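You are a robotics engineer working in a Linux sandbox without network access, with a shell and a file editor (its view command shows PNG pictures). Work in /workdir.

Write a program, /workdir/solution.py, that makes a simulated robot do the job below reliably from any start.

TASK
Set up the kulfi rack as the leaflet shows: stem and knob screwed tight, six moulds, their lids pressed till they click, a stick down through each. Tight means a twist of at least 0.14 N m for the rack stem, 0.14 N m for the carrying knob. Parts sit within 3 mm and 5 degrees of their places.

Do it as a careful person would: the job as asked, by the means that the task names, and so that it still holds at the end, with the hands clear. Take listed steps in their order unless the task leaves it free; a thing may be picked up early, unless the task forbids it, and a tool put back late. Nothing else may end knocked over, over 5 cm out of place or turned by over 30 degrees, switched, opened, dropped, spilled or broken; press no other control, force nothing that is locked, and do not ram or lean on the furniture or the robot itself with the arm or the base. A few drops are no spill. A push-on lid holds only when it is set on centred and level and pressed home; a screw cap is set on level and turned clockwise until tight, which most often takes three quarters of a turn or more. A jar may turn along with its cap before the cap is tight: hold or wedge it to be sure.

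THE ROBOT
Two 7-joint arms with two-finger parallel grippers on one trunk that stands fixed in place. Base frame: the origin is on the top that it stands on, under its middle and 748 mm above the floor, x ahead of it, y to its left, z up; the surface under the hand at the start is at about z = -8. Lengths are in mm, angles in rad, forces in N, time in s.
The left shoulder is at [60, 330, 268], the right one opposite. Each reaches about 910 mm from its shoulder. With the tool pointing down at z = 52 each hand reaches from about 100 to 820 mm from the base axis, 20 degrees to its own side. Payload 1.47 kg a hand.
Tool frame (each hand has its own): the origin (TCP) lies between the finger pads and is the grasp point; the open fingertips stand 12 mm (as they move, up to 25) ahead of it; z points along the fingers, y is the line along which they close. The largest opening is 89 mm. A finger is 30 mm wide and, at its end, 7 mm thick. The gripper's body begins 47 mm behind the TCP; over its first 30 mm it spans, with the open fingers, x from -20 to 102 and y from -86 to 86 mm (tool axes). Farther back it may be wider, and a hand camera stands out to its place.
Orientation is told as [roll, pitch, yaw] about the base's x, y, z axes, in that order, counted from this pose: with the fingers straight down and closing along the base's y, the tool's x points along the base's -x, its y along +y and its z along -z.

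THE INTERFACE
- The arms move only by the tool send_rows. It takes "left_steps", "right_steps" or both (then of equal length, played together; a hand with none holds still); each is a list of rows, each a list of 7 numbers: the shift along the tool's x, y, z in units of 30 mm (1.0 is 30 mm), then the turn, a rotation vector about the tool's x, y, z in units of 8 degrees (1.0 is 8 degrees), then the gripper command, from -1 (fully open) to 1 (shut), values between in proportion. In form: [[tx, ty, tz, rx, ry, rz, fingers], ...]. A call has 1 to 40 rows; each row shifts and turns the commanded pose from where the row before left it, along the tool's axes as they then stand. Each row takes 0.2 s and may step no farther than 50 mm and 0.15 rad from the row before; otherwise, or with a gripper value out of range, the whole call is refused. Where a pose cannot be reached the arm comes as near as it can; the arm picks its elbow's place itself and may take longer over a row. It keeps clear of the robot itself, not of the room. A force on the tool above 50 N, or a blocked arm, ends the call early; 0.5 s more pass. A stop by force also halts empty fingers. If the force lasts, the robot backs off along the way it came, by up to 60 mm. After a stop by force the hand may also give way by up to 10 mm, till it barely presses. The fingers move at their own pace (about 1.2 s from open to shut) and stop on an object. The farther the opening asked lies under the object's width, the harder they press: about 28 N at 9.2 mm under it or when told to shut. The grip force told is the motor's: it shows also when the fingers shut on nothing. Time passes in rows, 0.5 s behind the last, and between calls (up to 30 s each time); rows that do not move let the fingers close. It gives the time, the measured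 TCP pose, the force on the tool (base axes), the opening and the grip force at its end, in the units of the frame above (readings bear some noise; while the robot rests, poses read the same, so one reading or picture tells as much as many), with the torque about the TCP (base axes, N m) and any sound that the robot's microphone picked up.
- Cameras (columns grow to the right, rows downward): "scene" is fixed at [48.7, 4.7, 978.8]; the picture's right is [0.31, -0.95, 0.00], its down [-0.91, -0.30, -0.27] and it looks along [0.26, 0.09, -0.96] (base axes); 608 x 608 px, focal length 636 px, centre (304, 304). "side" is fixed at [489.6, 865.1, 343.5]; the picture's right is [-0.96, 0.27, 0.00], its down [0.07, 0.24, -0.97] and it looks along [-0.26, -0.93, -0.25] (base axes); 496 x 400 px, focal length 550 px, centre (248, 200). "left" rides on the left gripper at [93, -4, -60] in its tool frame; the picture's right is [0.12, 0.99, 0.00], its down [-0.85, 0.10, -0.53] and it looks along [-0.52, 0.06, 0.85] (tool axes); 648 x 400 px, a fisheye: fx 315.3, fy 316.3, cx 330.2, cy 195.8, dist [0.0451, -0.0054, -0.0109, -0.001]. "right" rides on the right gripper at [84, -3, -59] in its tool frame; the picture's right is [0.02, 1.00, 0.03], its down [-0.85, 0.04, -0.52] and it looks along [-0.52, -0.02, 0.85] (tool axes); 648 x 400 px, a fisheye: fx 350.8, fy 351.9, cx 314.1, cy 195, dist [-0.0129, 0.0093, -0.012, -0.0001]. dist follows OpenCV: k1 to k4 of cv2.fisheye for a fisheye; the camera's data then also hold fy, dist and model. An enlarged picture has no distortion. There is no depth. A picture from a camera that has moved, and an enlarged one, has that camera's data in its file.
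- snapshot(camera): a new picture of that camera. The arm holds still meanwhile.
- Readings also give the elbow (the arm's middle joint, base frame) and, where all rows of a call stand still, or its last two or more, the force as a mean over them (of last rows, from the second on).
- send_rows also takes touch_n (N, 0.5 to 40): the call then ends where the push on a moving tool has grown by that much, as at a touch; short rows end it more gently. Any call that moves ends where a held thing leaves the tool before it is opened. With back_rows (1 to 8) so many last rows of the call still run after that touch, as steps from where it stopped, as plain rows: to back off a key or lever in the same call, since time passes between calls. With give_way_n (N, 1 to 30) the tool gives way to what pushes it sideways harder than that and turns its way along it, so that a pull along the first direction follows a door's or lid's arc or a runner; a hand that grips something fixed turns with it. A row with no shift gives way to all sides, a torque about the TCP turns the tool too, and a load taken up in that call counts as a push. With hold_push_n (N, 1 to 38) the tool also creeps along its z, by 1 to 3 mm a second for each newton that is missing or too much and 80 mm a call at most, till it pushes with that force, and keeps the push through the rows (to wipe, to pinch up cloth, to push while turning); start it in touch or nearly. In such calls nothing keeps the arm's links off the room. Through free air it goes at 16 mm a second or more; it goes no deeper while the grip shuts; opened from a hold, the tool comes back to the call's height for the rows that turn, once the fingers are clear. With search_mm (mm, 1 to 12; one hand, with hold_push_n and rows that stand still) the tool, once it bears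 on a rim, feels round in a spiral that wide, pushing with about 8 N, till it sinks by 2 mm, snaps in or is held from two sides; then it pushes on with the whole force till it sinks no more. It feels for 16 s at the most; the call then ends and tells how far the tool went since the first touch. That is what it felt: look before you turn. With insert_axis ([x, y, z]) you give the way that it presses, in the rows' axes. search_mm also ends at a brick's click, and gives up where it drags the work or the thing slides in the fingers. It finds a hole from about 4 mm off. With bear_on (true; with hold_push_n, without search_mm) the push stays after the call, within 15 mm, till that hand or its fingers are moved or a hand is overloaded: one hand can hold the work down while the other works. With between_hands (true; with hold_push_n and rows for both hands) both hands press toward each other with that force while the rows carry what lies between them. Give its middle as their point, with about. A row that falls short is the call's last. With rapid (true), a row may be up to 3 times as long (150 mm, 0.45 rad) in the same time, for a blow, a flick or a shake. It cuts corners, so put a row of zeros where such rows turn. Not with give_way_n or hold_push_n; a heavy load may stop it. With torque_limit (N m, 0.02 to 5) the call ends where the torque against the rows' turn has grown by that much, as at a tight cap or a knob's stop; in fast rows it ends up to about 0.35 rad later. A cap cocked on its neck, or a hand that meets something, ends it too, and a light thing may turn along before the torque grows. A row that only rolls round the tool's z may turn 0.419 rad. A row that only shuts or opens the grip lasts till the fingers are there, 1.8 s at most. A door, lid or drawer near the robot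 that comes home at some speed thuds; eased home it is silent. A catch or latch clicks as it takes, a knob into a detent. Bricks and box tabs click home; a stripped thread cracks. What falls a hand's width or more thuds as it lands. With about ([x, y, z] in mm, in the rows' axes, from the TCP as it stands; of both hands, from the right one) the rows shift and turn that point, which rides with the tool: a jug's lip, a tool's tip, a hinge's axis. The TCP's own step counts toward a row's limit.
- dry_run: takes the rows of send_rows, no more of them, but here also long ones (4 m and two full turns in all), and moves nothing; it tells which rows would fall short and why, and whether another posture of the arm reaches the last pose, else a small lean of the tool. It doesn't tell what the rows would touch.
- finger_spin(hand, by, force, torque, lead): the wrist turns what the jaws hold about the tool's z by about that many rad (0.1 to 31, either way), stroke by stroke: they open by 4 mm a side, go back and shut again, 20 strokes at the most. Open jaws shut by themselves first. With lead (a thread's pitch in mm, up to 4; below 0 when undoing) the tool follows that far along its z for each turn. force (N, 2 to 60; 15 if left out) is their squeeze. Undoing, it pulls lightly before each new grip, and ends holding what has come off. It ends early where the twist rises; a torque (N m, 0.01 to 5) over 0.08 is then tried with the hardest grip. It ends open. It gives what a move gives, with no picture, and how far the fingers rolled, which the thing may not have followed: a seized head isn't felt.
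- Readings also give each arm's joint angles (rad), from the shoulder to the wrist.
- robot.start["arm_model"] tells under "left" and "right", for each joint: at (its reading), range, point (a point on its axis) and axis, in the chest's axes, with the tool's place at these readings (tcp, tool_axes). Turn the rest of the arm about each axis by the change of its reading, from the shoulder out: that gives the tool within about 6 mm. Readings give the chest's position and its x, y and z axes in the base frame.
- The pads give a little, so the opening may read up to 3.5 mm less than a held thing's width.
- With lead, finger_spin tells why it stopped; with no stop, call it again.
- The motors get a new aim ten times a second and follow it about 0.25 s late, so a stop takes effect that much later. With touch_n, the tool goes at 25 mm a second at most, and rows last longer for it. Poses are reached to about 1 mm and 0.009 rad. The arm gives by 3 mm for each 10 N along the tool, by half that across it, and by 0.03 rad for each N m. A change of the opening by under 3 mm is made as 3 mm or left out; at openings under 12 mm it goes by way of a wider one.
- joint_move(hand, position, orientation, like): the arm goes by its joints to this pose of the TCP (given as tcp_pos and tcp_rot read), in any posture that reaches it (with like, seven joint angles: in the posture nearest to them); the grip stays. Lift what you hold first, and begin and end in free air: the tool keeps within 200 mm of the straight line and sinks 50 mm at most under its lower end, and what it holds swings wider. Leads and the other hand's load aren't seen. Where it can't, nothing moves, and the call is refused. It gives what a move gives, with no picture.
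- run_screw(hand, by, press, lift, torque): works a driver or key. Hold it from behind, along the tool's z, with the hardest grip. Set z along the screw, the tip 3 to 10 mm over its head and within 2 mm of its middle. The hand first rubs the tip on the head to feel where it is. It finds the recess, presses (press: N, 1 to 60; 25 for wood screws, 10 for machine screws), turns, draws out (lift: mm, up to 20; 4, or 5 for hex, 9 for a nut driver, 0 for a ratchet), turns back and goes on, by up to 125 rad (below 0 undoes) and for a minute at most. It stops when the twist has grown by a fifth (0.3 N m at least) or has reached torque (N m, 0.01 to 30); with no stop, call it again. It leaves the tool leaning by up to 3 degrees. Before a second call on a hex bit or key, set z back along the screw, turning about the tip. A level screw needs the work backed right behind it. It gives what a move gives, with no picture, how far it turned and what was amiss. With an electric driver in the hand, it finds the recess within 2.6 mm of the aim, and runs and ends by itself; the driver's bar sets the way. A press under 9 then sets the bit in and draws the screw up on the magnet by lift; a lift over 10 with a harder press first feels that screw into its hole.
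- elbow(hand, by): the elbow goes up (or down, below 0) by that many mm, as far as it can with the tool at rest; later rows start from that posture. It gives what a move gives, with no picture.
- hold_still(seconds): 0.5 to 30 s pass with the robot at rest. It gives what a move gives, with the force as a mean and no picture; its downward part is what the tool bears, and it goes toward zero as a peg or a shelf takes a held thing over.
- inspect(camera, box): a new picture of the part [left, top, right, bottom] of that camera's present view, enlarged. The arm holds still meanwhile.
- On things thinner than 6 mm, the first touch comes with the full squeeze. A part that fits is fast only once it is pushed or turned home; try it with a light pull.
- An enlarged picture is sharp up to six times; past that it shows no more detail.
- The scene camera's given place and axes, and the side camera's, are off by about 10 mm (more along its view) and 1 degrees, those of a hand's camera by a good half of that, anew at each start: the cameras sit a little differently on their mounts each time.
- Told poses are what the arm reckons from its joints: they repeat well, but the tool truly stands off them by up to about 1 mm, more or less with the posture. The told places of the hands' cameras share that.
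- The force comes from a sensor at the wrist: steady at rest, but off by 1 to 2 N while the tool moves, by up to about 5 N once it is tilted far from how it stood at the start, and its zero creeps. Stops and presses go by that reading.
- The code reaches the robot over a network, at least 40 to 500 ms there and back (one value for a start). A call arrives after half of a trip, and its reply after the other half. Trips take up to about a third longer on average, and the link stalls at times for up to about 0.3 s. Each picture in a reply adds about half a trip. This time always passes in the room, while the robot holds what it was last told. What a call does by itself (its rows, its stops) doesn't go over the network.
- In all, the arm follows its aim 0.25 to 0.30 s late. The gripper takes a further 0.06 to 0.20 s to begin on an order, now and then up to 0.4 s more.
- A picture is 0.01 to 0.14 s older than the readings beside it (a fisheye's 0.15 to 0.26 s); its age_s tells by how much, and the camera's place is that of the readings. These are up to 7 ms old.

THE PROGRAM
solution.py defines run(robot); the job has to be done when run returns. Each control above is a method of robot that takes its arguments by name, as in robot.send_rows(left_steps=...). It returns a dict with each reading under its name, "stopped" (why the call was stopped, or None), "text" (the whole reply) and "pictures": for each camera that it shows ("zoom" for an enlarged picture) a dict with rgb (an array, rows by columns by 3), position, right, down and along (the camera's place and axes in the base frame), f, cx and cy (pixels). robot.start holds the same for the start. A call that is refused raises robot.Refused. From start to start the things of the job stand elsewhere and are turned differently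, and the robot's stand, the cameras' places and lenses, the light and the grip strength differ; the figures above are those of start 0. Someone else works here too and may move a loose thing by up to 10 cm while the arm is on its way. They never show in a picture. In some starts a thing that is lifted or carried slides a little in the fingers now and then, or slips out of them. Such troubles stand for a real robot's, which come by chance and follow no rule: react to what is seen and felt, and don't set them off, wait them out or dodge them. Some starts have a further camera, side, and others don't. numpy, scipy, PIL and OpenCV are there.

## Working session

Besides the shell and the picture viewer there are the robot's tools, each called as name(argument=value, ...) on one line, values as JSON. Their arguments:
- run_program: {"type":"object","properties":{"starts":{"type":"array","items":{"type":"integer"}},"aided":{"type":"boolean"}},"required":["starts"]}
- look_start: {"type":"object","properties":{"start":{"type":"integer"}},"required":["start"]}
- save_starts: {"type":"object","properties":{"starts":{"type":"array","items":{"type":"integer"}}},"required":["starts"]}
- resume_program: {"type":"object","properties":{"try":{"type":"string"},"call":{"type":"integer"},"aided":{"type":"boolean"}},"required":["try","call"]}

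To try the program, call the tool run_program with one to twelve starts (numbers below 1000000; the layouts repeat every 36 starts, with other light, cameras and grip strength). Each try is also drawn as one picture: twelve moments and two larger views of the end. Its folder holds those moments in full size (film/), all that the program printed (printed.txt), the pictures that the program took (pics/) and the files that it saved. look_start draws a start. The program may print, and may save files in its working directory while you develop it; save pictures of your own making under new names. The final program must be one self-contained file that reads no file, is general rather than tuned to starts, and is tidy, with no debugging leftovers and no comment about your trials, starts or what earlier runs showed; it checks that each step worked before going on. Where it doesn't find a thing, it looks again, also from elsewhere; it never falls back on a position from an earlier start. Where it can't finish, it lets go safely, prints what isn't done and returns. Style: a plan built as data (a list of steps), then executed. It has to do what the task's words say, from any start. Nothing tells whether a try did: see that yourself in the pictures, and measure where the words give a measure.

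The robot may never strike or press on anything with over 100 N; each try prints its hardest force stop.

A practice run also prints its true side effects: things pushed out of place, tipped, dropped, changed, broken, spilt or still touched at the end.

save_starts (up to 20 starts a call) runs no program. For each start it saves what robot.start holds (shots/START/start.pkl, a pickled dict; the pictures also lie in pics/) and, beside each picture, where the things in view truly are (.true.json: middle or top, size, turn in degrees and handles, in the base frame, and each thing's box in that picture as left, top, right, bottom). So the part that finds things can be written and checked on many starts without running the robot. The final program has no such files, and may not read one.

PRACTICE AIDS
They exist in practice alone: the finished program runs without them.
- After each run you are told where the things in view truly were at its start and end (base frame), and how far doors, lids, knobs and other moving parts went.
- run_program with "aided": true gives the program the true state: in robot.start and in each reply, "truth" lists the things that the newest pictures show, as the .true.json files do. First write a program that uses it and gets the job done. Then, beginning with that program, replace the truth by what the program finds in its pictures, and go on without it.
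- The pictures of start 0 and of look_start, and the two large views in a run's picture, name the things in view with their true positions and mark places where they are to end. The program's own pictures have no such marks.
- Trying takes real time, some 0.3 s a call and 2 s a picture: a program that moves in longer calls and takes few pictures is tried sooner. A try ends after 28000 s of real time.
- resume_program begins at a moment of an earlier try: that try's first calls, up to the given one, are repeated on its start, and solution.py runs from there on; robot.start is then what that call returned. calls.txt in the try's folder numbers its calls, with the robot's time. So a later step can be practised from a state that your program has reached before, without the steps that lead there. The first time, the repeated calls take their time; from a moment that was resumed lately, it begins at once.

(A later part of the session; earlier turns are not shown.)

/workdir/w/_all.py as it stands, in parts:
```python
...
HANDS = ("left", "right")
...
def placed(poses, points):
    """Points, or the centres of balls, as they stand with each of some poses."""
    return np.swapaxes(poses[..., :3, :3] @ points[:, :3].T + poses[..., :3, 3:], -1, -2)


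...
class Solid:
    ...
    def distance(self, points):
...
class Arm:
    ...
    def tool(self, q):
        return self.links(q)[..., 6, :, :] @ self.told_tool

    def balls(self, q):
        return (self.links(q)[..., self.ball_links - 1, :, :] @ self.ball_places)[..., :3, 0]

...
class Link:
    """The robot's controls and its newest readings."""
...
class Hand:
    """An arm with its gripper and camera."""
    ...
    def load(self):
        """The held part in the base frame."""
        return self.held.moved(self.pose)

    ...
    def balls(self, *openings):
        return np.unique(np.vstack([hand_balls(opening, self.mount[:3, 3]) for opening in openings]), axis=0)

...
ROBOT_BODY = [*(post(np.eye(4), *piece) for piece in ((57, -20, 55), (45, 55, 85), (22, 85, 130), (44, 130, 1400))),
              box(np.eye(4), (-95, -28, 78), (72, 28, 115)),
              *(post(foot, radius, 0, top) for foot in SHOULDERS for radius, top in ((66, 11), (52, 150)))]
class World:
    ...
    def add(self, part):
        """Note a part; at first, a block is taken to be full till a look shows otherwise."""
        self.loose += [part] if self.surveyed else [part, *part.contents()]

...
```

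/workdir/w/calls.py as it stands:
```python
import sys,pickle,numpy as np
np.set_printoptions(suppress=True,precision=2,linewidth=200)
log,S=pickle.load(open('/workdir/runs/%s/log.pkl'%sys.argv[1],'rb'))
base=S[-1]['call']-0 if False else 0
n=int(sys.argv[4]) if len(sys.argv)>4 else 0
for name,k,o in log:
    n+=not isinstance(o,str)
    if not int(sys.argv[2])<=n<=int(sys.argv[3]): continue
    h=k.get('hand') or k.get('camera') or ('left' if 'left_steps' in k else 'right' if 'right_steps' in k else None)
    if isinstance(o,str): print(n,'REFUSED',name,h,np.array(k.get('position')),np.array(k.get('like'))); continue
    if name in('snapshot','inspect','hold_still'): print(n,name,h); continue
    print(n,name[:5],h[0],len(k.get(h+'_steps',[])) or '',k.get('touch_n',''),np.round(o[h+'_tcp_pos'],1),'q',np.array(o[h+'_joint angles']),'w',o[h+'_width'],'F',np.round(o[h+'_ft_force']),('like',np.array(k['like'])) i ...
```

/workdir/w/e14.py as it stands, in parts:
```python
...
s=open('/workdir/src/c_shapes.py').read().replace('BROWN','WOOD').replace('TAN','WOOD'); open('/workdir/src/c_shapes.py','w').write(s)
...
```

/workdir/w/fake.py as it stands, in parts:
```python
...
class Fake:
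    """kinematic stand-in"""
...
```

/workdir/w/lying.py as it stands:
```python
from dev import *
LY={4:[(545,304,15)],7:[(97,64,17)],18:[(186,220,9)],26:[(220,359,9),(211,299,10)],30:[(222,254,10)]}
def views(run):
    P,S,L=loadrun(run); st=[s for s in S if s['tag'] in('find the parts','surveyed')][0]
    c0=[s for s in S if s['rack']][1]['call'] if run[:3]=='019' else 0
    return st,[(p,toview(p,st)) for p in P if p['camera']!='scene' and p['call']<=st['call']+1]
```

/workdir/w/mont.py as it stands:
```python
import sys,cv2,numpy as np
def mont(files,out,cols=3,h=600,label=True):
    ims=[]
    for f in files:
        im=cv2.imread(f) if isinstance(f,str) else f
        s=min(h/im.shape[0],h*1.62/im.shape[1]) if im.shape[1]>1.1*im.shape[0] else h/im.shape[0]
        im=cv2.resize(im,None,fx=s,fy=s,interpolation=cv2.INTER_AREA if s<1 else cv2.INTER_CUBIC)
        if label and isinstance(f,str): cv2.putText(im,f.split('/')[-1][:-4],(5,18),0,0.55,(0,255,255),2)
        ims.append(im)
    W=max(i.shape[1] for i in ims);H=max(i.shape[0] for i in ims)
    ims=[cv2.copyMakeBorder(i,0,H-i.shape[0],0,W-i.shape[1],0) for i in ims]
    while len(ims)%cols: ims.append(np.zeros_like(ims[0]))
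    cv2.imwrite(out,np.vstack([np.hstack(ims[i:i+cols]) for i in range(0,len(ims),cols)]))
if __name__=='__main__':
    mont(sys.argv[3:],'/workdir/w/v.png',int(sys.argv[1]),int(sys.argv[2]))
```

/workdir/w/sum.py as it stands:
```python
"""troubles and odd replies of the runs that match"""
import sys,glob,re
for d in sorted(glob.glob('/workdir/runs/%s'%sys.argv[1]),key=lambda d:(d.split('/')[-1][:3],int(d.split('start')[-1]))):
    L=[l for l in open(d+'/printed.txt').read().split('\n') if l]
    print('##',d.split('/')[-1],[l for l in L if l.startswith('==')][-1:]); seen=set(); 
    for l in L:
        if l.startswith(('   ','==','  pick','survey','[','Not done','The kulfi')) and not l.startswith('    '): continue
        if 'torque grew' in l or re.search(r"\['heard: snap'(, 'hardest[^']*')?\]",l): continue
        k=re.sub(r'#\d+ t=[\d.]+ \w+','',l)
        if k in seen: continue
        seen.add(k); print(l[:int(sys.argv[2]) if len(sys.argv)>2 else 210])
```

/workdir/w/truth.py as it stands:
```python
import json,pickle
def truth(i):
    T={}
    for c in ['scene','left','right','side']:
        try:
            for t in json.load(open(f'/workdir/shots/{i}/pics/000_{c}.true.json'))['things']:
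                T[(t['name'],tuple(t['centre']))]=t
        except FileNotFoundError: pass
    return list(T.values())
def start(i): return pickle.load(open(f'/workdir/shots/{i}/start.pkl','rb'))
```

```bash
cd /workdir && cat w/dev.py w/t44.py w/t45.py w/t46.py w/resume.py; ls; ls -d runs/024* 2>/dev/null | head -20
```

```text
import glob,pickle,sys
from mont import mont
from truth import truth,start
exec(compile(''.join(open(f).read() for f in sorted(glob.glob('/workdir/src/*.py'))),'/workdir/w/_all.py','exec'))
open('/workdir/w/_all.py','w').write(''.join(open(f).read() for f in sorted(glob.glob('/workdir/src/*.py'))))
np.set_printoptions(suppress=True,precision=2,linewidth=170)
def canvas(v,g=1): return (255*(v.rgb[...,::-1]/255)**g).astype(np.uint8).copy()
def dots(im,px,c=(0,0,255),r=0):
    for p in np.clip(np.atleast_2d(px),-99,9999): cv2.circle(im,(int(round(p[0])),int(round(p[1]))),r,c,-1 if r<3 else 1)
    return im
import json
def loadpic(f):
    p=json.load(open(f[:-4]+'.json')); p['rgb']=cv2.imread(f)[...,::-1].copy(); return p
def loadrun(name):
    """pictures of a run with the readings before them; states"""
    d=glob.glob('/workdir/runs/%s'%name)[0]; log,states=pickle.load(open(d+'/log.pkl','rb'))
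    files=[f for f in sorted(glob.glob(d+'/pics/*.png'),key=lambda f:int(f.split('/')[-1].split('_')[0])) if not f.split('/')[-1].startswith('000')]
    out=[]; last=None
    for n,(name,k,o) in enumerate(log):
        if isinstance(o,str): continue
        if 'left_tcp_pos' in o: last=o
        if name in('snapshot','inspect'):
            out.append(dict(call=n+1,camera=k['camera'],zoom=name=='inspect',file=files[len(out)] if len(out)<len(files) else None,meta=list(o['pictures'].values())[0],readings=last,truth=o.get('truth'),notes=o.get('notes',[])))
    return out,states,log
class FH:
    def __init__(s,r,name): s.link=type('L',(),dict(readings=r)); s.name=name
    reading=Hand.reading; pose=Hand.pose; width=Hand.width; fingers=Hand.fingers
def toview(p,st):
    pic=dict(p['meta'],rgb=cv2.imread(p['file'])[...,::-1].copy())
    if p['camera'] not in HANDS: return View(pic)
    return View(pic,st['hands'][HANDS.index(p['camera'])]['correction'],FH(p['readings'],p['camera']).fingers())
def draw(im,v,outline,pose,c=(0,0,255)):
    pts,_=outline(carry(inverse(pose),v.eye)); return dots(im,v.project(carry(pose,pts)),c)
NAMES={'mould':'kulfi mould','lid':'mould lid','knob':'carrying knob','stem':'rack stem','stick':'bamboo stick','stem block':'rack stem','stick block':'bamboo stick'}
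def mkworld(st):
    w=World(); w.mat,w.mat_half=st['mat'].copy(),st['half']; w.rack=Rack(*st['rack']); w.surveyed=True; w.leaflet_span=st.get('span',(-230,230)); w.loose=[Part(k,p,w.scale) for k,p in st['loose']]; return w
def dev_note(*a,**k): pass
def dev_state(*a,**k): pass
def state_before(S,call):
    return ([s for s in S if s['call']<=call and s['rack']] or [S[-1]])[-1]
def noted(run,tag):
    P,S,L=loadrun(run); ref=np.cumsum([isinstance(l[2],str) for l in L])
    for p in P:
        p['n']=p['call']-ref[p['call']-1]
        for t,k in p['notes']:
            if t==tag: yield p,k,dict(state_before(S,p['n']),hands=S[-1]['hands'])
def drawmet(v,thing,solids=(),im=None,txt=''):
    im=canvas(v) if im is None else im; local=inverse(v.pose)@sized(thing.pose,thing.scale); P,T=in_sight(v,thing,solids)(inverse(local)[:3,3])
    if len(P):
        px,n=trace(v,local,P,T); s=v.shows(px); px,n=px[s],n[s]; pm=v.focal[0]/norm(carry(local,P[s].mean(0)))
        o,w=nearest_edges(v,px,n,max(2,0.6*pm)); met=(w>0)&(np.abs(o)<max(0.8,0.35*pm)); dots(im,px[met],(0,255,255),1); dots(im,px[~met],(255,0,0),1)
    cv2.putText(im,txt,(5,20),0,0.6,(0,0,255),2); return im
from dev import *
def arms(run):
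    P,S,L=loadrun(run); return P,S,L
from fake import Fake
def gaps(run,hand,qs,layout):
    P,S,L=loadrun(run); st=[s for s in S if s['tag']=='find the parts'][0]; w=mkworld(st); A=Arm(Fake(layout).start,hand)
    print('mat',w.mat[:3,3],np.degrees(rotvec(w.mat)),w.mat_half,w.leaflet_span,'first',S[0]['mat'][:3,3],np.degrees(rotvec(S[0]['mat'])),S[0]['half'],'parked',st['hands'][HANDS.index(hand)]['parked'])
    for q in qs:
        q=np.array(q); B=A.balls(q); F=w.fixtures()+w.floor()
        G=np.array([s.distance(B)-A.ball_radii for s in F]); G[:,:4]=999
        o=np.dstack(np.unravel_index(np.argsort(G,None),G.shape))[0][:3]
        print(q,A.tool(q)[:3,3],[(int(i),int(A.ball_links[j]),round(G[i,j]),B[j].round()) for i,j in o])
if __name__=='__main__':
  gaps('024_start126','right',[(1.6,-0.1,-1.57,1.25,-0.4,1.68,-2.19),(1.36,-0.24,-1.22,1.43,-0.54,1.62,-2.06)],18)
  gaps('024_start99','right',[(2.41,-0.91,-1.04,1.96,-1.3,1.53,2.52),(2.3,-1.08,-0.68,2.02,-0.68,1.65,1.47),(2.5,-1.12,-0.67,2.02,-0.77,1.64,1.6),(2.59,-1.34,-0.3,2.07,-0.24,1.75,0.72)],27)
from dev import *
from fake import Fake
import re
rob=Fake(0); link=Link(rob); H={n:Hand(link,n) for n in HANDS}
rows=[]
for d in sorted(glob.glob('/workdir/runs/02[0-4]*')+glob.glob('/workdir/runs/01[89]*')):
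    try: L,S=pickle.load(open(d+'/log.pkl','rb'))
    except Exception: continue
    last=None; n=0
    for name,k,o in L:
        n+=not isinstance(o,str)
        h=k.get('hand') or ('left' if 'left_steps' in k else 'right' if 'right_steps' in k else None)
        if last and name=='joint_move':
            ot='left' if h=='right' else 'right'
            rows.append(dict(run=d[-11:],n=n,h=h,kind='refused' if isinstance(o,str) else 'jm',q0=np.array(last[h+'_joint angles']),like=np.array(k['like']),q=None if isinstance(o,str) else np.array(o[h+'_joint angles']),w=last[h+'_width'],qo=np.array(last[ot+'_joint angles'])))
        elif last and name=='send_rows' and not isinstance(o,str):
            ot='left' if h=='right' else 'right'
            m=re.search(r'row \d+: ([^;]*);',o['text'])
            rows.append(dict(run=d[-11:],n=n,h=h,kind=m.group(1) if m else 'rows',q0=np.array(last[h+'_joint angles']),q=np.array(o[h+'_joint angles']),w=o[h+'_width'],steps=np.array(k[h+'_steps']),qo=np.array(last[ot+'_joint angles']),stopped=o['stopped']))
        if not isinstance(o,str) and 'left_tcp_pos' in o: last=o
pickle.dump(rows,open('moves.pkl','wb'))
from collections import Counter
print(Counter(r['kind'] for r in rows))
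J=[r for r in rows if r['kind']=='jm']
dev=np.array([norm(H[r['h']].arm.balls(r['q'])-H[r['h']].arm.balls(r['like'])).max() for r in J])
print(np.percentile(dev,[50,90,95,98,99,99.5,100]),(dev>15).sum(),len(dev))
R=[r for r in rows if r['kind']=='rows']
D=[]
for r in R:
    A=H[r['h']].arm; q=r['q0'][None]
    for p in between(A.tool(r['q0']),A.tool(r['q']),np.array([0.34,0.67,1])): q,_=A.solve(p[None],q,2)
    D.append(norm(A.balls(q[0])-A.balls(r['q'])).max())
D=np.array(D); print(np.percentile(D,[50,90,95,98,99,99.5,99.9,100]),(D>15).sum(),len(D))
for k in np.argsort(-D)[:25]: r=R[k]; print(r['run'],r['n'],r['h'],round(D[k]),r['q0'],r['q'],len(r['steps']))
from dev import *
from fake import Fake
rob=Fake(0); link=Link(rob); H={n:Hand(link,n) for n in HANDS}
rows=pickle.load(open('moves.pkl','rb'))
def predict(r):
    A=H[r['h']].arm; q=r['q0'][None]; p=A.tool(r['q0'])
    for s in r['steps']:
        p=p@shift(s[:3]*30)@turn(s[3:6]*np.radians(8)); q,_=A.solve(p[None],q,2)
    return q[0]
if __name__=='__main__':
  R=[r for r in rows if r['kind']=='rows' and not r['stopped'] and np.abs(r['steps'][:,:6]).sum()>0.5 and r['run'][:3].strip('/') in('021','024','22_','24_','022')]
  D=np.array([norm(H[r['h']].arm.balls(predict(r))-H[r['h']].arm.balls(r['q'])).max() for r in R])
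  roll=np.array([abs(r['steps'][:,5].sum())>5 for r in R])
  for m in (roll,~roll):
    print(np.percentile(D[m],[50,90,95,98,99,99.5,99.9,100]),(D[m]>15).sum(),m.sum())
    for k in np.argsort(-D*m)[:12]: r=R[k]; print(r['run'],r['n'],r['h'],round(D[k]),r['q0'],r['q'],predict(r),(r['steps'][:,:3].sum(0)*30).round())
  E=np.array([norm(H[r['h']].arm.balls(r['q0'])-H[r['h']].arm.balls(r['q']))[:12].max() for r in R]); print('elbow travel in strokes',np.percentile(E[roll],[50,90,99,100]))
"""resume.py RUN 'tag' ['until'] : builds solution.py that goes on from that state"""
import sys,pickle,base64,os
log,S=pickle.load(open('/workdir/runs/%s/log.pkl'%sys.argv[1],'rb'))
st=[s for s in S if s['tag']==sys.argv[2]][-1]
if st['tag']=='surveyed': st['tag']='find the parts'
open('/workdir/w/_tail.py','w').write('RESUME = pickle.loads(base64.b64decode(%r))\nUNTIL = %r\n'%(base64.b64encode(pickle.dumps(st)).decode(),sys.argv[3] if len(sys.argv)>3 else None))
os.system('/workdir/w/build.sh dev /workdir/w/_tail.py '+' '.join(sys.argv[4:])); print('call',st['call'])
__pycache__
pics
runs
shots
solution.py
src
start0
w
runs/024_start102
runs/024_start104
runs/024_start105
runs/024_start126
runs/024_start76
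runs/024_start79
runs/024_start81
runs/024_start84
runs/024_start93
runs/024_start95
runs/024_start98
runs/024_start99
```

```bash
cd /workdir/w && python sum.py '024_start81' 330; grep -v '^\s*$' ../runs/024_start81/printed.txt | grep -n -A40 'click lid 3 home' | cut -c1-260 | head -70
```

```text
## 024_start81 ['== [take the hands clear] call 468 sim 720 real 1077 cpu 94']
put mould 6 in: the fingers missed the mould
  #450 t=694.7 send_rows ["left hand out of reach, approached as far as the arm can: row 2 (row 2: the arm would meet the robot's body; short by 20.0 mm and 0.0 rad)"]
  #451 t=695.5 send_rows ["left hand out of reach, approached as far as the arm can: row 1 (row 1: the arm would meet the robot's body; short by 23.0 mm and 0.0 rad)"]
set lid 4 on: the arm fell short
  #458 t=703.9 send_rows ["left hand out of reach, approached as far as the arm can: row 1 (row 1: the arm would meet the robot's body; short by 22.0 mm and 0.0 rad)"]
155:== [click lid 3 home] call 441 sim 676 real 1038 cpu 88
156-  pick left [ 140.7 -250.1   24.1] lean 0.26 open 60
157-  #450 t=694.7 send_rows ["left hand out of reach, approached as far as the arm can: row 2 (row 2: the arm would meet the robot's body; short by 20.0 mm and 0.0 rad)"]
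158-  #451 t=695.5 send_rows ["left hand out of reach, approached as far as the arm can: row 1 (row 1: the arm would meet the robot's body; short by 23.0 mm and 0.0 rad)"]
159-  #452 t=696.2 send_rows ["left hand out of reach, approached as far as the arm can: row 1 (row 1: the arm would meet the robot's body; short by 23.0 mm and 0.0 rad)"]
160-set lid 4 on: the arm fell short
161-  pick left [ 140.7 -250.1   24.1] lean 0.26 open 60
162-  #454 t=699.2 send_rows ["left hand out of reach, approached as far as the arm can: row 2 (row 2: the arm would meet the robot's body; short by 20.0 mm and 0.0 rad)"]
163-  #455 t=700.0 send_rows ["left hand out of reach, approached as far as the arm can: row 1 (row 1: the arm would meet the robot's body; short by 23.0 mm and 0.0 rad)"]
164-  #456 t=700.8 send_rows ["left hand out of reach, approached as far as the arm can: row 1 (row 1: the arm would meet the robot's body; short by 23.0 mm and 0.0 rad)"]
165-set lid 4 on: the arm fell short
166-  pick left [ 140.7 -250.1   24.1] lean 0.26 open 60
167-  #458 t=703.9 send_rows ["left hand out of reach, approached as far as the arm can: row 1 (row 1: the arm would meet the robot's body; short by 22.0 mm and 0.0 rad)"]
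168-  #459 t=704.7 send_rows ["left hand out of reach, approached as far as the arm can: row 1 (row 1: the arm would meet the robot's body; short by 23.0 mm and 0.0 rad)"]
169-  #460 t=705.5 send_rows ["left hand out of reach, approached as far as the arm can: row 1 (row 1: the arm would meet the robot's body; short by 23.0 mm and 0.0 rad)"]
170-set lid 4 on: the arm fell short
171-  pick left [ 140.7 -250.1   24.1] lean 0.26 open 60
172-  #462 t=708.7 send_rows ["left hand out of reach, approached as far as the arm can: row 1 (row 1: the arm would meet the robot's body; short by 22.0 mm and 0.0 rad)"]
173-  #463 t=709.4 send_rows ["left hand out of reach, approached as far as the arm can: row 1 (row 1: the arm would meet the robot's body; short by 23.0 mm and 0.0 rad)"]
174-  #464 t=710.2 send_rows ["left hand out of reach, approached as far as the arm can: row 1 (row 1: the arm would meet the robot's body; short by 23.0 mm and 0.0 rad)"]
175-set lid 4 on: the arm fell short
176-== [put the held part down] call 464 sim 710 real 1071 cpu 94
177-== [take the hands clear] call 468 sim 720 real 1077 cpu 94
178-Not done: set lid 4 on; click lid 4 home; set lid 5 on; click lid 5 home; set lid 6 on; click lid 6 home; put stick 1 in; put stick 2 in; put stick 3 in; put stick 4 in; put stick 5 in; put stick 6 in; take the hands clear
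```

```bash
cd /workdir/w && cat dry.py fake.py tw.py
```

```text
"""the whole plan on a kinematic stand-in, with true places"""
from tw import *
import dev
YAW={4:[5],7:[195],18:[175],26:[180,170],30:[170]}
from lying import LY
def dry(i):
    t0=time.time(); w,p,hands=truth_world(i); link=hands[0].link
    for c,y in zip(LY.get(i,[]),YAW.get(i,[])):
        c=np.array(c,float); w.add(Part('mould',shift((*c[:2],w.mat[2,3]-8))@turn(EZ*np.radians(y))@SHAPES['mould'].rest(1.485,w.scale),w.scale))
    w.leaflet_span=(-230,215 if i==4 else 230)
    for g in sorted(g for g in glob.glob('/workdir/runs/*/log.pkl') if int(g.split('start')[1].split('/')[0])%36==i)[::-1]:
        try: st=[s for s in pickle.load(open(g,'rb'))[1] if s['tag'] in('find the parts','surveyed')][0]
        except Exception: continue
        w.mat,w.mat_half=st['mat'],st['half']; w.leaflet_span=st.get('span',w.leaflet_span); w.rack=Rack(*st['rack'])
        P=[Part(k,q,w.scale) for k,q in st['loose']]; w.loose=[q for q in w.loose if q.lying or (q.kind[:5]=='stick' and not any(r.kind=='stick' for r in P))]+[q for q in P if q.tilt<1]; break
    for h in hands: p.choose_parking(h)
    job=Job.__new__(Job); job.hands,job.world,job.pilot=hands,w,p; sc=job.scout=Scout(link,p); job.handler=Handler(sc); ft=job.fitter=Fitter(job.handler)
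    sc.examine=lambda *a:True; sc.track_rack=lambda *a:True; sc.missing=lambda:[]; sc.survey=lambda:None; ft.is_down=lambda *a:True
    ft.sight=lambda hand,seat:w.rack.member(hand.held.kind,seat); ft.wind=lambda st:out.append('roll%.1f'%np.ptp(ft.roll_range(st.hand))); ft.clicked=set(range(6))
    Hand.spans=lambda s,p:True
    def put_down(st): st.hand.move(st.pose); w.add(replace(st.hand.load.moved(shift(-3*EZ)),taken_at=0)); out.append('down%.1f'%st.hand.load.tilt); job.handler.release(st)
    job.handler.put_down=put_down; out=['park%.1f'%h.parked[0] for h in hands]
    def pr(*a,**k):
        if a[0] in('  pick','  aside'): out.append(('ASIDE' if a[0]=='  aside' else '')+a[1][0]+a[3][5:8])
        elif not a[0].startswith(' '): out.append('['+' '.join(map(str,a))+']')
    dev.print=pr
    for step in job.plan()[6:]:
        if len(step)>2 and step[1]==ft.set_on and not w.parts(step[2]): w.rack.fitted.append((step[2],(step+(None,))[3])); out.append('-'); continue
        try: step[1](*step[2:])
        except Trouble as e: out.append('FAIL %s: %s'%(step[0],e)); break
    print(i,' '.join(out),'cpu %.0f'%(time.time()-t0),flush=True)
for i in map(int,sys.argv[1:]): dry(i)
from dev import *
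import time
class Fake:
    """kinematic stand-in"""
    class Refused(Exception): pass
    def __init__(s,i):
        s.start=start(i); s.r={k:v for k,v in s.start.items() if k not in('pictures','arm_model')}; s.arms={h:Arm(s.start,h) for h in HANDS}; s.calls=[]; s.t=0
    def put(s,h,q):
        T=s.arms[h].tool(q); s.r[h+'_joint angles']=list(q); s.r[h+'_tcp_pos']=T[:3,3]; s.r[h+'_tcp_rot']=Rotation.from_matrix(T[:3,:3]@TOOL_ZERO).as_euler('xyz')
    def out(s): s.r['clock']=s.t; return dict(s.r,stopped=None,text='',pictures={})
    def joint_move(s,hand,position,orientation,like):
        d=np.abs(np.array(like)-s.r[hand+'_joint angles']).max(); s.t+=0.9+d/1.2; s.calls.append(('jm',hand,round(d,1))); s.put(hand,np.array(like)); return s.out()
    def hold_still(s,seconds): s.t+=seconds; return s.out()
    def send_rows(s,**k):
        for h in HANDS:
            if h+'_steps' in k:
                q=np.array(s.r[h+'_joint angles']); T=s.arms[h].tool(q)
                for row in k[h+'_steps']:
                    T=T@nudge(np.array(row[:6])*np.repeat([30,np.radians(8)],3)); q=s.arms[h].solve(T[None],q[None],5)[0][0]; s.t+=0.2
                    if s.arms[h].leeway(q)<0: print('LIMIT',h,q)
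                s.put(h,q); s.r[h+'_width']=(1-row[6])*44.5; s.t+=0.6; s.calls.append(('rows',h,len(k[h+'_steps'])))
        return s.out()
from fake import *
def truth_world(i):
    robot=Fake(i); link=Link(robot); hands=[Hand(link,n) for n in HANDS]
    scene=View(robot.start['pictures']['scene'])
    w=World(); w.mat,w.mat_half=find_mat(scene); T=truth(i)
    r=[t for t in T if t['name']=='mould rack'][0]; s=r['size'][0]/180
    stem=[t for t in T if t['name']=='rack stem']; sticks=[t for t in T if t['name']=='bamboo stick']
    z=(stem+sticks)[0]['foot_top_z'][0]-4*s
    rough=find_rack(scene,np.array(r['centre']),40)
    w.rack=Rack(shift((*r['centre'][:2],z))@turn(EZ*np.radians(r['yaw'])),s)
    if rough is not None:
        d=w.rack.pose[:3,3]-rough.pose[:3,3]
        if norm(d[:2])<50: w.mat=shift(d)@w.mat
    w.mat[2,3]=z; w.surveyed=True
    if stem: w.add(Part('stem block',shift((*stem[0]['centre'][:2],z))@frame(w.mat[:3,:3]),s))
    if len(sticks)==6:
        P=np.array(sorted([t['centre'] for t in sticks],key=lambda c:c[1])); d=P[-1]-P[0]
        w.add(Part('stick block',shift((*P.mean(0)[:2],z))@turn(EZ*(np.arctan2(d[1],d[0])-np.pi/2)),s))
    else:
        for t in sticks: w.add(Part('stick',shift((*t['centre'][:2],z+4*s)),s))
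    for k in ('mould','lid','knob'):
        for t in T:
            if t['name']==NAMES[k] and t['tilt']<30: w.add(Part(k,shift((*t['centre'][:2],t['centre'][2]-SHAPES[k].height*s/2)),s))
    p=Pilot(hands,w)
    for h in hands: p.choose_parking(h)
    return w,p,hands
FD=frame(np.diag([1.,-1,-1]))
def grasp(part,lean,dx=0):
    sh=part.shape
    return shift(EZ*sh.grip_height*part.scale)@turn(EY*lean)@FD@shift((dx,0,-(fingertip(sh.grip_width*part.scale)-sh.grip_depth)))
def approach(p,hand,part,grip,rise,spare):
    wd=part.shape.grip_width*part.scale
    return p.station(hand,part.pose@SPINS@grip,rise,hand.balls(wd,wd+spare),p.world.things(part))
```

```bash
cd /workdir/w && python calls.py 024_start81 445 453; cat > t47.py <<'E'
from dev import *
from fake import Fake
import re
from collections import Counter
rob=Fake(0); link=Link(rob); H={n:Hand(link,n) for n in HANDS}
rows=[]
for d in sorted(glob.glob('/workdir/runs/0[012]*')):
    try: L,S=pickle.load(open(d+'/log.pkl','rb'))
    except Exception: continue
    last=None; n=0
    for name,k,o in L:
        n+=not isinstance(o,str)
        h=k.get('hand') or ('left' if 'left_steps' in k else 'right' if 'right_steps' in k else None)
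        ot='left' if h=='right' else 'right'
        if last and name=='joint_move' and 'like' in k:
            rows.append(dict(run=d.split('/')[-1],n=n,h=h,kind='refused' if isinstance(o,str) else 'jm',why=o if isinstance(o,str) else '',q0=np.array(last[h+'_joint angles']),like=np.array(k['like']),q=None if isinstance(o,str) else np.array(o[h+'_joint angles']),w=last[h+'_width'],qo=np.array(last[ot+'_joint angles'])))
        elif last and name=='send_rows' and not isinstance(o,str):
            m=re.search(r'row \d+: ([^;]*);',o['text'])
            rows.append(dict(run=d.split('/')[-1],n=n,h=h,kind=m.group(1) if m else 'rows',q0=np.array(last[h+'_joint angles']),q=np.array(o[h+'_joint angles']),w=o[h+'_width'],steps=np.array(k[h+'_steps']),qo=np.array(last[ot+'_joint angles']),stopped=o['stopped']))
        if not isinstance(o,str) and 'left_tcp_pos' in o: last=o
pickle.dump(rows,open('moves_all.pkl','wb'))
print(Counter(r['kind'] for r in rows)); print(Counter(r['why'][:150] for r in rows if r['kind']=='refused'))
def G(h,q,w):
    A=H[h].arm; b=H[h].balls(np.clip(w,0,89)); C=np.vstack([A.balls(q),placed(A.tool(q),b)]); R=np.r_[A.ball_radii,b[:,3]]
    g=np.array([s.distance(C)-R for s in ROBOT_BODY]); g[:,:4]=999; i,j=np.unravel_index(g.argmin(),g.shape); return g[i,j],i,j,C[j]
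seen=set()
for r in rows:
    if 'body' in r['kind']:
        g,i,j,c=G(r['h'],r['q'],r['w']); k=(r['run'],round(g/5),j)
        if k in seen: continue
        seen.add(k); print(r['run'],r['n'],r['h'],'gap %.0f'%g,i,j,c.round(),r['q'])
ok=[r for r in rows if r['kind'] in('rows','jm')]
X=sorted([(G(r['h'],r['q'],r['w']),r['run'],r['n']) for r in ok],key=lambda x:x[0][0]); seen=set()
for (g,i,j,c),run,n in X[:600]:
    k=(run,i,min(j,20))
    if k in seen or g>22: continue
    seen.add(k); print('ok',run,n,'%.0f'%g,i,j,c.round())
E
OMP_NUM_THREADS=1 timeout 560 python t47.py
```

```text
445 send_ l 2  [532.7 551.1 306.8] q [ 1.72 -0.56 -2.    1.42 -0.09  1.59 -2.29] w 88.8 F [ 0.  0. -0.]  
446 joint l   [465.   23.9 414. ] q [ 1.93  0.03 -1.16  1.55 -0.27  1.45 -1.3 ] w 88.8 F [-0. -0. -0.]  
447 joint l   [ 368.1 -116.3  490.9] q [ 1.51 -0.05 -0.62  1.49  0.24  1.27  0.36] w 88.8 F [ 0. -0.  0.]  
448 joint l   [ 140.8 -249.6  123.7] q [1.23 0.5  0.14 1.69 0.23 0.97 1.44] w 88.8 F [ 0. -0. -0.]  
449 send_ l 1  [ 140.6 -249.8  124.6] q [1.23 0.5  0.14 1.69 0.23 0.97 1.45] w 60.0 F [ 0. -0. -0.]  
450 send_ l 2  [ 140.8 -250.3  107.1] q [1.23 0.53 0.14 1.71 0.23 0.94 1.44] w 60.0 F [ 0. -0. -0.]  
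451 send_ l 1  [ 140.9 -250.2  107.2] q [1.23 0.52 0.14 1.71 0.23 0.94 1.44] w 60.0 F [ 0. -0. -0.]  
452 send_ l 1  [ 140.9 -250.2  107.1] q [1.23 0.52 0.14 1.71 0.23 0.94 1.44] w 60.0 F [ 0. -0. -0.]  
453 joint l   [ 140.8 -249.9  124.2] q [1.23 0.5  0.14 1.69 0.23 0.97 1.45] w 60.0 F [ 0. -0. -0.]  
Counter({'rows': 16157, 'jm': 8083, "the arm would meet the robot's body": 777, 'refused': 156, 'the arm is stretched': 6, 'the arm would meet the other arm': 3})
Counter({'it found no way there; nothing moved': 156})
019_start0 465 right gap 7 3 8 [ 92. -55. 403.] [-2.02 -1.19 -0.29  2.5   0.04  2.13 -2.4 ]
019_start0 479 right gap -9 3 8 [ 76. -49. 394.] [-1.96 -1.21 -0.32  2.51  0.03  2.13 -2.34]
019_start26 259 right gap 105 8 4 [   4. -314.  307.] [-0.28 -0.98 -0.02  2.61 -0.1   1.98  2.91]
020_start43 164 right gap 1 3 120 [-64. -17. 453.] [ 1.47 -1.07  0.31  2.52  0.28  1.32 -0.19]
020_start63 106 left gap 4 3 89 [-29.  51. 327.] [ 1.68 -0.97  0.44  2.73  0.27  0.92  0.14]
020_start63 526 left gap 16 3 22 [-35.  63. 421.] [ 1.61 -0.76  0.38  2.36  0.1   1.47 -1.62]
020_start66 97 right gap 4 3 89 [-52. -27. 410.] [ 1.37 -0.68  0.6   2.13  0.02  1.78  1.98]
024_start76 119 left gap 28 3 114 [-48.  58. 343.] [ 1.45 -0.74  0.6   2.22  0.02  1.7   1.84]
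024_start76 431 right gap 23 5 32 [ 99. 261.  34.] [ 0.67  0.64  0.77  2.32 -0.03 -0.13  2.39]
024_start76 432 right gap 22 5 32 [ 98. 261.  34.] [ 0.67  0.64  0.77  2.32 -0.03 -0.13  2.39]
024_start79 709 right gap 34 3 120 [-98.  11. 314.] [ 1.16 -0.46  1.13  2.35 -0.1   1.09  1.83]
024_start79 841 right gap 38 3 120 [-95. -40. 645.] [ 0.97 -0.5   1.05  1.42 -0.21  1.98  1.55]
024_start79 849 right gap 42 3 82 [-84. -57. 315.] [ 1.62 -0.83  0.6   2.63  0.1   0.86  0.76]
024_start81 450 left gap 28 8 37 [ 132. -286.   93.] [1.23 0.53 0.14 1.71 0.23 0.94 1.44]
024_start99 360 right gap 27 3 10 [123.  -7. 489.] [ 1.49  0.63 -0.27  1.57  0.65  1.08  1.17]
ok 022_start61 169 -28 3 11 [ 36. -55. 432.]
ok 019_start0 485 -20 3 8 [ 77. -22. 273.]
ok 016_start18 73 -10 3 120 [ 54.   9. 360.]
ok 024_start102 191 -7 3 10 [-16. -88. 480.]
ok 020_start66 225 -3 3 10 [-17. -91. 483.]
ok 019_start11 428 -3 3 16 [ 85. -27. 263.]
ok 016_start0 72 -3 3 120 [ 61. -13. 362.]
ok 017_start27 69 -2 3 120 [ 17.  60. 358.]
ok 019_start26 563 -1 3 60 [ 53. -27. 296.]
ok 020_start63 509 -0 3 82 [ 28. -53. 400.]
ok 020_start43 298 0 3 120 [-63. -16. 543.]
ok 019_start0 81 0 3 120 [ 50.  43. 361.]
ok 017_start4 86 1 3 82 [ 50.  35. 325.]
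ok 020_start66 96 3 3 89 [-51. -26. 536.]
ok 017_start7 81 4 3 60 [ 41.  49. 328.]
ok 020_start50 309 4 3 11 [ 94. -28. 444.]
ok 017_start30 91 4 3 60 [ 26.  58. 309.]
ok 019_start0 483 4 3 14 [-22. -81. 695.]
ok 019_start30 92 4 3 60 [ 27.  58. 308.]
ok 019_start7 81 4 3 60 [ 42.  49. 328.]
ok 020_start50 307 5 3 12 [ 93. -15. 438.]
ok 019_start4 102 5 3 60 [-24.  60. 463.]
ok 021_start55 298 5 3 22 [ 57.  22. 213.]
ok 019_start11 440 7 3 120 [ 72.  -2. 222.]
ok 020_start59 104 7 3 16 [ 75. -65. 624.]
ok 020_start62 564 7 3 10 [ 98.  31. 466.]
ok 019_start0 463 8 3 9 [  11. -103.  455.]
ok 016_start7 70 8 3 120 [ 67. -29. 399.]
ok 024_start99 393 8 3 12 [ 95. -26. 515.]
ok 022_start71 184 9 3 15 [  23. -100.  619.]
ok 024_start99 323 9 4 104 [ 88.  31. 127.]
ok 024_start76 430 9 5 32 [ 98. 261.  14.]
ok 022_start67 464 9 3 60 [ 53. -44. 179.]
ok 016_start26 74 9 3 120 [ 67. -32. 364.]
ok 020_start62 563 9 3 11 [103.   4. 431.]
ok 019_start18 101 10 3 120 [-25.  70. 454.]
ok 024_start76 314 10 4 37 [ 85.  33. 112.]
ok 019_start30 396 10 4 82 [ 59.  51. 127.]
ok 024_start98 393 10 3 12 [100.  -9. 482.]
ok 017_start18 98 10 3 120 [-26.  71. 277.]
ok 021_start46 297 11 4 37 [ 87.  11. 102.]
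ok 019_start26 795 11 4 82 [ 98.  22. 123.]
ok 020_start66 552 12 3 16 [ 87. -57. 356.]
ok 021_start52 300 12 4 120 [ 91.  26. 141.]
ok 021_start58 270 12 4 89 [ 82. -49. 118.]
ok 024_start93 272 12 4 32 [ 85. -36. 118.]
ok 020_start59 710 12 3 12 [ 84. -58. 544.]
ok 024_start95 481 12 7 32 [  35. -252.   11.]
ok 022_start61 478 12 4 25 [ 96. -14. 119.]
ok 020_start90 372 13 3 16 [105.   1. 750.]
ok 021_start42 484 13 4 37 [ 86.  37. 112.]
ok 024_start76 121 13 3 15 [-61.  88. 672.]
ok 022_start67 466 13 4 60 [ 55. -48. 136.]
ok 019_start11 281 13 4 120 [ 82. -56. 131.]
ok 019_start32 285 13 4 120 [ 98.  45. 129.]
ok 020_start47 276 13 4 120 [ 88. -12. 145.]
ok 020_start62 483 14 4 60 [101.  -7.  74.]
ok 024_start84 459 14 4 82 [102.  18.  90.]
ok 019_start0 476 14 3 15 [ 64. -87. 694.]
ok 024_start98 467 14 4 60 [102.  -6. 108.]
ok 020_start47 119 15 3 12 [  30. -101.  450.]
ok 019_start0 354 15 3 16 [105.  18. 566.]
ok 022_start64 339 16 4 37 [ 92. -23. 100.]
ok 020_start59 596 16 3 60 [ 60. -47. 632.]
ok 022_start64 413 16 3 12 [106.   4. 486.]
ok 019_start0 889 17 4 60 [ 83. -59. 113.]
ok 024_start104 283 17 4 120 [106.  18. 132.]
ok 022_start71 326 18 4 38 [ 99.  20. 123.]
ok 020_start62 557 18 3 12 [107.  17. 492.]
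ok 019_start0 529 18 3 17 [ 95.  53. 691.]
ok 017_start21 91 19 3 120 [ 45. -71. 365.]
ok 020_start50 60 19 3 120 [ 80. -26. 374.]
ok 020_start48 251 19 3 12 [ 91.  60. 587.]
ok 024_start84 441 19 8 120 [ 108. -409.  127.]
ok 021_start49 348 19 4 60 [107.   5. 116.]
ok 022_start61 905 20 3 120 [-49.  69. 411.]
ok 024_start105 430 20 4 60 [108.   8. 115.]
ok 024_start76 140 20 3 60 [-29. -75. 332.]
ok 019_start1 242 21 4 32 [ 85.  49. 108.]
ok 024_start95 475 21 3 12 [109.  19. 430.]
ok 024_start93 101 21 3 114 [ 69.   4. 254.]
ok 022_start65 750 21 3 82 [ 16. -80. 342.]
ok 022_start64 843 21 3 16 [ 82. -78. 417.]
ok 024_start79 838 21 3 60 [-44. -68. 592.]
ok 021_start46 385 21 3 12 [ 99.  51. 534.]
ok 022_start65 422 22 4 120 [ 95. -64.  98.]
ok 024_start126 206 22 3 17 [ 75.  83. 396.]
```

```bash
cd /workdir/w && cat > t48.py <<'E'
from dev import *
from fake import Fake
rob=Fake(0); link=Link(rob); H={n:Hand(link,n) for n in HANDS}
rows=pickle.load(open('moves_all.pkl','rb'))
def G(h,q,w):
    A=H[h].arm; b=H[h].balls(np.clip(w,0,89)); C=np.vstack([A.balls(q),placed(A.tool(q),b)]); R=np.r_[A.ball_radii,b[:,3]]
    g=np.array([s.distance(C)-R for s in ROBOT_BODY]); g[:,:4]=999; return g,C,b
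seen=set()
for r in rows:
    if 'body' in r['kind'] and r['run'][:3]!='019':
        g,C,b=G(r['h'],r['q'],r['w']); k=(r['run'],round(g.min()/5))
        if k in seen: continue
        seen.add(k); A=H[r['h']].arm; T=A.tool(r['q0']); 
        print(r['run'],r['n'],r['h'],r['q0'],r['q'],'move',(T[:3,:3]@r['steps'][:,:3].sum(0)*30).round(),'went',(A.tool(r['q'])-T)[:3,3].round())
        print('    ',[(i,int(g[i].argmin()),round(g[i].min()),C[g[i].argmin()].round().tolist()) for i in range(len(g)) if g[i].min()<70],'arm only',round(g[:,:20].min()))
E
OMP_NUM_THREADS=1 timeout 560 python t48.py; ls ../runs/024_start81/film ../runs/024_start81
```

```text
020_start43 164 right [ 1.4  -0.73  0.25  1.76  0.19  1.74 -0.15] [ 1.47 -1.07  0.31  2.52  0.28  1.32 -0.19] move [   1.    0. -280.] went [  -0.    0. -195.]
     [(3, 120, 1, [-64.0, -17.0, 453.0])] arm only 43
020_start63 106 left [ 1.69 -0.97  0.45  2.74  0.28  0.9   0.15] [ 1.68 -0.97  0.44  2.73  0.27  0.92  0.14] move [ -0.  -0. 280.] went [ 0. -0.  6.]
     [(3, 89, 4, [-29.0, 51.0, 327.0])] arm only 60
020_start63 526 left [ 1.64 -0.76  0.43  2.6   0.14  1.23 -1.6 ] [ 1.61 -0.76  0.38  2.36  0.1   1.47 -1.62] move [ -0.   0. 105.] went [ 1.  1. 86.]
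     [(3, 22, 16, [-35.0, 63.0, 421.0])] arm only 41
020_start66 97 right [ 1.29 -0.51  0.61  1.64 -0.07  2.1   1.94] [ 1.37 -0.68  0.6   2.13  0.02  1.78  1.98] move [  -0.   -1. -245.] went [  -1.   -1. -125.]
     [(3, 89, 4, [-52.0, -27.0, 410.0])] arm only 53
024_start76 119 left [ 1.47 -0.76  0.67  2.45  0.08  1.49  1.89] [ 1.45 -0.74  0.6   2.22  0.02  1.7   1.84] move [ -0.   0. 140.] went [ 0.  0. 82.]
     [(3, 114, 28, [-48.0, 58.0, 343.0])] arm only 73
024_start76 431 right [ 0.72  0.69  0.72  2.3  -0.04 -0.18  2.38] [ 0.67  0.64  0.77  2.32 -0.03 -0.13  2.39] move [  0.  -0. 104.] went [ 1. -1. 20.]
     [(3, 16, 34, [120.0, 36.0, 211.0]), (4, 16, 59, [120.0, 36.0, 211.0]), (5, 32, 23, [99.0, 261.0, 34.0]), (6, 32, 24, [99.0, 261.0, 34.0])] arm only 34
024_start76 432 right [ 0.67  0.64  0.77  2.32 -0.03 -0.13  2.39] [ 0.67  0.64  0.77  2.32 -0.03 -0.13  2.39] move [ 0.  0. 83.] went [-1.  0.  0.]
     [(3, 16, 33, [120.0, 36.0, 211.0]), (4, 16, 59, [120.0, 36.0, 211.0]), (5, 32, 22, [98.0, 261.0, 34.0]), (6, 32, 23, [98.0, 261.0, 34.0])] arm only 33
024_start79 709 right [ 1.07 -0.39  1.25  2.41 -0.15  0.98  1.92] [ 1.16 -0.46  1.13  2.35 -0.1   1.09  1.83] move [ -0.  -0. 175.] went [ 1.  0. 42.]
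     [(3, 120, 34, [-98.0, 11.0, 314.0])] arm only 77
024_start79 841 right [ 1.11 -0.59  0.96  1.7  -0.16  1.81  1.61] [ 0.97 -0.5   1.05  1.42 -0.21  1.98  1.55] move [ -0.   0. 140.] went [ 1.  0. 66.]
     [(3, 120, 38, [-95.0, -40.0, 645.0])] arm only 127
024_start81 450 left [1.23 0.5  0.14 1.69 0.23 0.97 1.45] [1.23 0.53 0.14 1.71 0.23 0.94 1.44] move [  0.  -0. -41.] went [ -0.   0. -19.]
     [(3, 10, 50, [142.0, 33.0, 504.0]), (8, 37, 28, [132.0, -286.0, 93.0])] arm only 50
024_start99 360 right [ 1.49  0.61 -0.27  1.56  0.64  1.11  1.18] [ 1.49  0.63 -0.27  1.57  0.65  1.08  1.17] move [  0.  -0. -41.] went [ -1.   0. -13.]
     [(3, 10, 27, [123.0, -7.0, 489.0]), (6, 32, 32, [145.0, 307.0, 94.0])] arm only 27
../runs/024_start81:
calls.txt
film
film.png
log.pkl
pics
printed.txt
solution.py

../runs/024_start81/film:
00_0s.png
01_27s.png
02_52s.png
03_92s.png
04_133s.png
05_168s.png
06_238s.png
07_302s.png
08_418s.png
09_577s.png
10_640s.png
11_720s.png
```

```bash
cd /workdir/w && cat > t48.py <<'E'
from dev import *
from fake import Fake
rob=Fake(0); link=Link(rob); H={n:Hand(link,n) for n in HANDS}
rows=pickle.load(open('moves_all.pkl','rb'))
out=[]
for r in rows:
    q=r['like'] if r['kind']=='refused' else r['q']; A=H[r['h']].arm; T=A.tool(q)
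    if T[2,3]>250 or T[0,3]>220: continue
    b=H[r['h']].balls(np.clip(r['w'],0,89)); C=placed(T,b)
    for own,i in ((r['h']=='left',6),(r['h']=='right',8)):
        g=ROBOT_BODY[i].distance(C)-b[:,3]; j=g.argmin()
        if g[j]<50: out.append((own,round(g[j]),r['run'],r['n'],r['kind'][-8:],b[j].round().tolist(),C[j].round().tolist(),'tcp %.0f'%ROBOT_BODY[i].distance(T[:3,3]),'w',r['w']))
seen=set()
for o in sorted(out):
    k=(o[0],o[2],o[4],o[1]//8)
    if k not in seen: print(*o)
    seen.add(k)
E
OMP_NUM_THREADS=1 timeout 560 python t48.py
```

```text
False 19 024_start84 440 rows [99.0, -4.0, -72.0, 21.0] [108.0, -409.0, 126.0] tcp 74 w 64.9
False 21 024_start95 481 rows [-50.0, -7.0, -88.0, 12.0] [56.0, -245.0, 125.0] tcp 46 w 49.0
False 23 024_start76 430 rows [-12.0, -27.0, 20.0, 4.0] [98.0, 261.0, 14.0] tcp 50 w 47.2
False 23 024_start76 432 t's body [-12.0, -27.0, 20.0, 4.0] [98.0, 261.0, 34.0] tcp 51 w 47.2
False 23 024_start99 307 rows [0.0, 60.0, -52.0, 16.0] [150.0, 337.0, 129.0] tcp 84 w 49.5
False 24 024_start76 428 rows [-12.0, -35.0, 17.0, 4.0] [106.0, 264.0, 82.0] tcp 49 w 62.4
False 24 024_start76 431 t's body [-12.0, -27.0, 20.0, 4.0] [99.0, 261.0, 34.0] tcp 51 w 47.2
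False 24 024_start99 308 rows [0.0, 58.0, -51.0, 16.0] [152.0, 339.0, 128.0] tcp 84 w 42.1
False 27 020_start62 563 rows [-50.0, 7.0, -88.0, 12.0] [102.0, -249.0, 149.0] tcp 78 w 56.7
False 27 024_start76 423 jm [-12.0, -4.0, 21.0, 4.0] [77.0, 249.0, 116.0] tcp 53 w 0.0
False 27 024_start95 482 rows [-12.0, -28.0, 19.0, 4.0] [35.0, -251.0, 110.0] tcp 47 w 49.0
False 27 024_start98 546 rows [-50.0, 7.0, -88.0, 12.0] [103.0, -250.0, 119.0] tcp 78 w 56.8
False 28 020_start47 285 rows [-12.0, -31.0, 18.0, 4.0] [122.0, 274.0, 100.0] tcp 64 w 55.6
False 28 022_start61 432 rows [-6.0, -57.0, -40.0, 11.0] [145.0, 298.0, 121.0] tcp 68 w 59.5
False 28 024_start81 448 jm [-12.0, 48.0, 9.0, 4.0] [138.0, -299.0, 118.0] tcp 62 w 88.8
False 28 024_start81 450 t's body [-12.0, 34.0, 17.0, 4.0] [132.0, -286.0, 93.0] tcp 61 w 60.0
False 29 024_start81 449 rows [-12.0, 34.0, 17.0, 4.0] [133.0, -286.0, 112.0] tcp 62 w 60.0
False 30 020_start47 281 jm [-12.0, -31.0, 18.0, 4.0] [124.0, 274.0, 160.0] tcp 69 w 55.6
False 30 024_start84 436 rows [6.0, 59.0, -41.0, 11.0] [153.0, -319.0, 126.0] tcp 74 w 64.9
False 30 024_start95 475 jm [-12.0, -35.0, 17.0, 4.0] [29.0, -250.0, 113.0] tcp 47 w 63.1
False 31 020_start50 309 rows [-12.0, -26.0, 20.0, 4.0] [110.0, 259.0, 69.0] tcp 53 w 45.1
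False 32 020_start47 287 rows [-13.0, -38.0, -58.0, 14.0] [143.0, 278.0, 133.0] tcp 65 w 40.0
False 32 020_start50 304 rows [-12.0, -33.0, 17.0, 4.0] [115.0, 261.0, 131.0] tcp 52 w 59.9
False 32 024_start95 407 rows [-50.0, 7.0, -88.0, 12.0] [141.0, -280.0, 157.0] tcp 78 w 63.8
False 32 024_start99 356 rows [-12.0, -32.0, 18.0, 4.0] [145.0, 306.0, 127.0] tcp 60 w 56.9
False 32 024_start99 360 t's body [-12.0, -32.0, 18.0, 4.0] [145.0, 307.0, 94.0] tcp 59 w 56.9
False 34 022_start61 427 jm [-12.0, -33.0, 17.0, 4.0] [125.0, 272.0, 166.0] tcp 76 w 59.5
False 34 024_start84 435 jm [6.0, 59.0, -41.0, 11.0] [153.0, -319.0, 167.0] tcp 75 w 64.9
False 34 024_start98 542 rows [-50.0, 7.0, -88.0, 12.0] [104.0, -251.0, 176.0] tcp 77 w 56.8
False 35 022_start67 532 rows [-12.0, -34.0, 17.0, 4.0] [134.0, 277.0, 141.0] tcp 72 w 62.0
False 35 024_start84 442 rows [6.0, 52.0, -38.0, 11.0] [156.0, -326.0, 163.0] tcp 75 w 50.4
False 36 021_start46 446 rows [-50.0, 7.0, -88.0, 12.0] [159.0, -319.0, 133.0] tcp 73 w 58.0
False 36 021_start52 367 rows [-12.0, -26.0, 20.0, 4.0] [150.0, 310.0, 78.0] tcp 56 w 45.1
False 36 024_start126 104 jm [12.0, 48.0, 9.0, 4.0] [123.0, -273.0, 173.0] tcp 82 w 88.7
False 38 022_start61 434 rows [-12.0, -26.0, 20.0, 4.0] [125.0, 266.0, 164.0] tcp 77 w 45.1
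False 39 020_start50 303 jm [-12.0, -33.0, 17.0, 4.0] [117.0, 261.0, 172.0] tcp 63 w 59.9
False 39 020_start62 560 rows [-50.0, 7.0, -88.0, 12.0] [107.0, -246.0, 174.0] tcp 79 w 56.7
False 40 021_start52 366 rows [-12.0, -33.0, 17.0, 4.0] [155.0, 315.0, 79.0] tcp 57 w 59.5
False 41 024_start79 401 rows [-50.0, -7.0, -88.0, 12.0] [161.0, -302.0, 150.0] tcp 112 w 59.8
False 42 024_start104 461 rows [-50.0, 7.0, -88.0, 12.0] [111.0, -237.0, 151.0] tcp 91 w 58.0
False 43 020_start47 463 rows [-50.0, 7.0, -88.0, 12.0] [160.0, -291.0, 129.0] tcp 80 w 57.2
False 43 024_start76 440 jm [0.0, -59.0, -52.0, 16.0] [168.0, 303.0, 115.0] tcp 106 w 47.2
False 43 024_start95 402 rows [-12.0, 48.0, 9.0, 4.0] [159.0, -323.0, 125.0] tcp 78 w 88.9
False 44 024_start99 294 rows [89.0, -3.0, -72.0, 21.0] [95.0, 219.0, 137.0] tcp 170 w 41.7
False 45 020_start68 487 rows [-50.0, 7.0, -88.0, 12.0] [109.0, -233.0, 149.0] tcp 92 w 58.0
False 45 024_start105 259 rows [0.0, -62.0, -55.0, 16.0] [95.0, 222.0, 134.0] tcp 95 w 58.0
False 45 024_start126 281 rows [12.0, 48.0, 9.0, 4.0] [75.0, 247.0, 187.0] tcp 87 w 88.7
False 46 020_start47 458 jm [-12.0, 32.0, 18.0, 4.0] [162.0, -318.0, 117.0] tcp 80 w 57.2
False 46 022_start67 531 jm [-12.0, -34.0, 17.0, 4.0] [136.0, 277.0, 180.0] tcp 85 w 62.0
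False 46 024_start99 301 jm [-4.0, 38.0, 7.0, 5.0] [150.0, 366.0, 173.0] tcp 88 w 56.9
False 47 022_start67 538 rows [-12.0, -27.0, 20.0, 4.0] [133.0, 269.0, 178.0] tcp 85 w 46.8
False 47 024_start84 247 rows [-6.0, 58.0, -41.0, 11.0] [108.0, -231.0, 124.0] tcp 90 w 61.9
False 48 024_start79 398 rows [-50.0, -7.0, -88.0, 12.0] [161.0, -300.0, 177.0] tcp 111 w 59.8
False 48 024_start95 410 rows [-12.0, 28.0, 19.0, 4.0] [161.0, -304.0, 113.0] tcp 77 w 48.6
False 48 024_start99 517 jm [-12.0, -32.0, 18.0, 4.0] [37.0, -229.0, 154.0] tcp 72 w 56.6
False 48 024_start99 519 rows [-12.0, -33.0, 17.0, 4.0] [35.0, -229.0, 119.0] tcp 69 w 59.3
False 49 024_start126 163 jm [-12.0, -48.0, 9.0, 4.0] [161.0, -300.0, 146.0] tcp 88 w 88.7
False 49 024_start84 246 rows [-6.0, 58.0, -41.0, 11.0] [108.0, -231.0, 165.0] tcp 89 w 61.9
False 50 020_start47 465 rows [-12.0, 24.0, 20.0, 4.0] [164.0, -311.0, 114.0] tcp 81 w 42.0
False 50 024_start102 618 rows [0.0, 63.0, -55.0, 16.0] [61.0, -212.0, 75.0] tcp 128 w 59.5
True 33 024_start126 98 rows [12.0, -48.0, 9.0, 4.0] [78.0, 248.0, 169.0] tcp 82 w 88.7
True 35 024_start126 160 jm [12.0, 48.0, 9.0, 4.0] [126.0, 280.0, 175.0] tcp 73 w 88.7
True 43 024_start84 572 rows [12.0, -28.0, 19.0, 4.0] [58.0, -429.0, 24.0] tcp 69 w 50.0
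True 47 019_start11 350 rows [-12.0, -24.0, 20.0, 4.0] [141.0, 266.0, 60.0] tcp 69 w 41.2
True 47 024_start84 566 jm [12.0, -36.0, 16.0, 4.0] [51.0, -433.0, 128.0] tcp 69 w 64.9
True 48 019_start11 348 rows [-12.0, -31.0, 18.0, 4.0] [146.0, 272.0, 103.0] tcp 68 w 55.2
True 48 024_start84 567 rows [12.0, -36.0, 16.0, 4.0] [52.0, -434.0, 88.0] tcp 70 w 64.9
```

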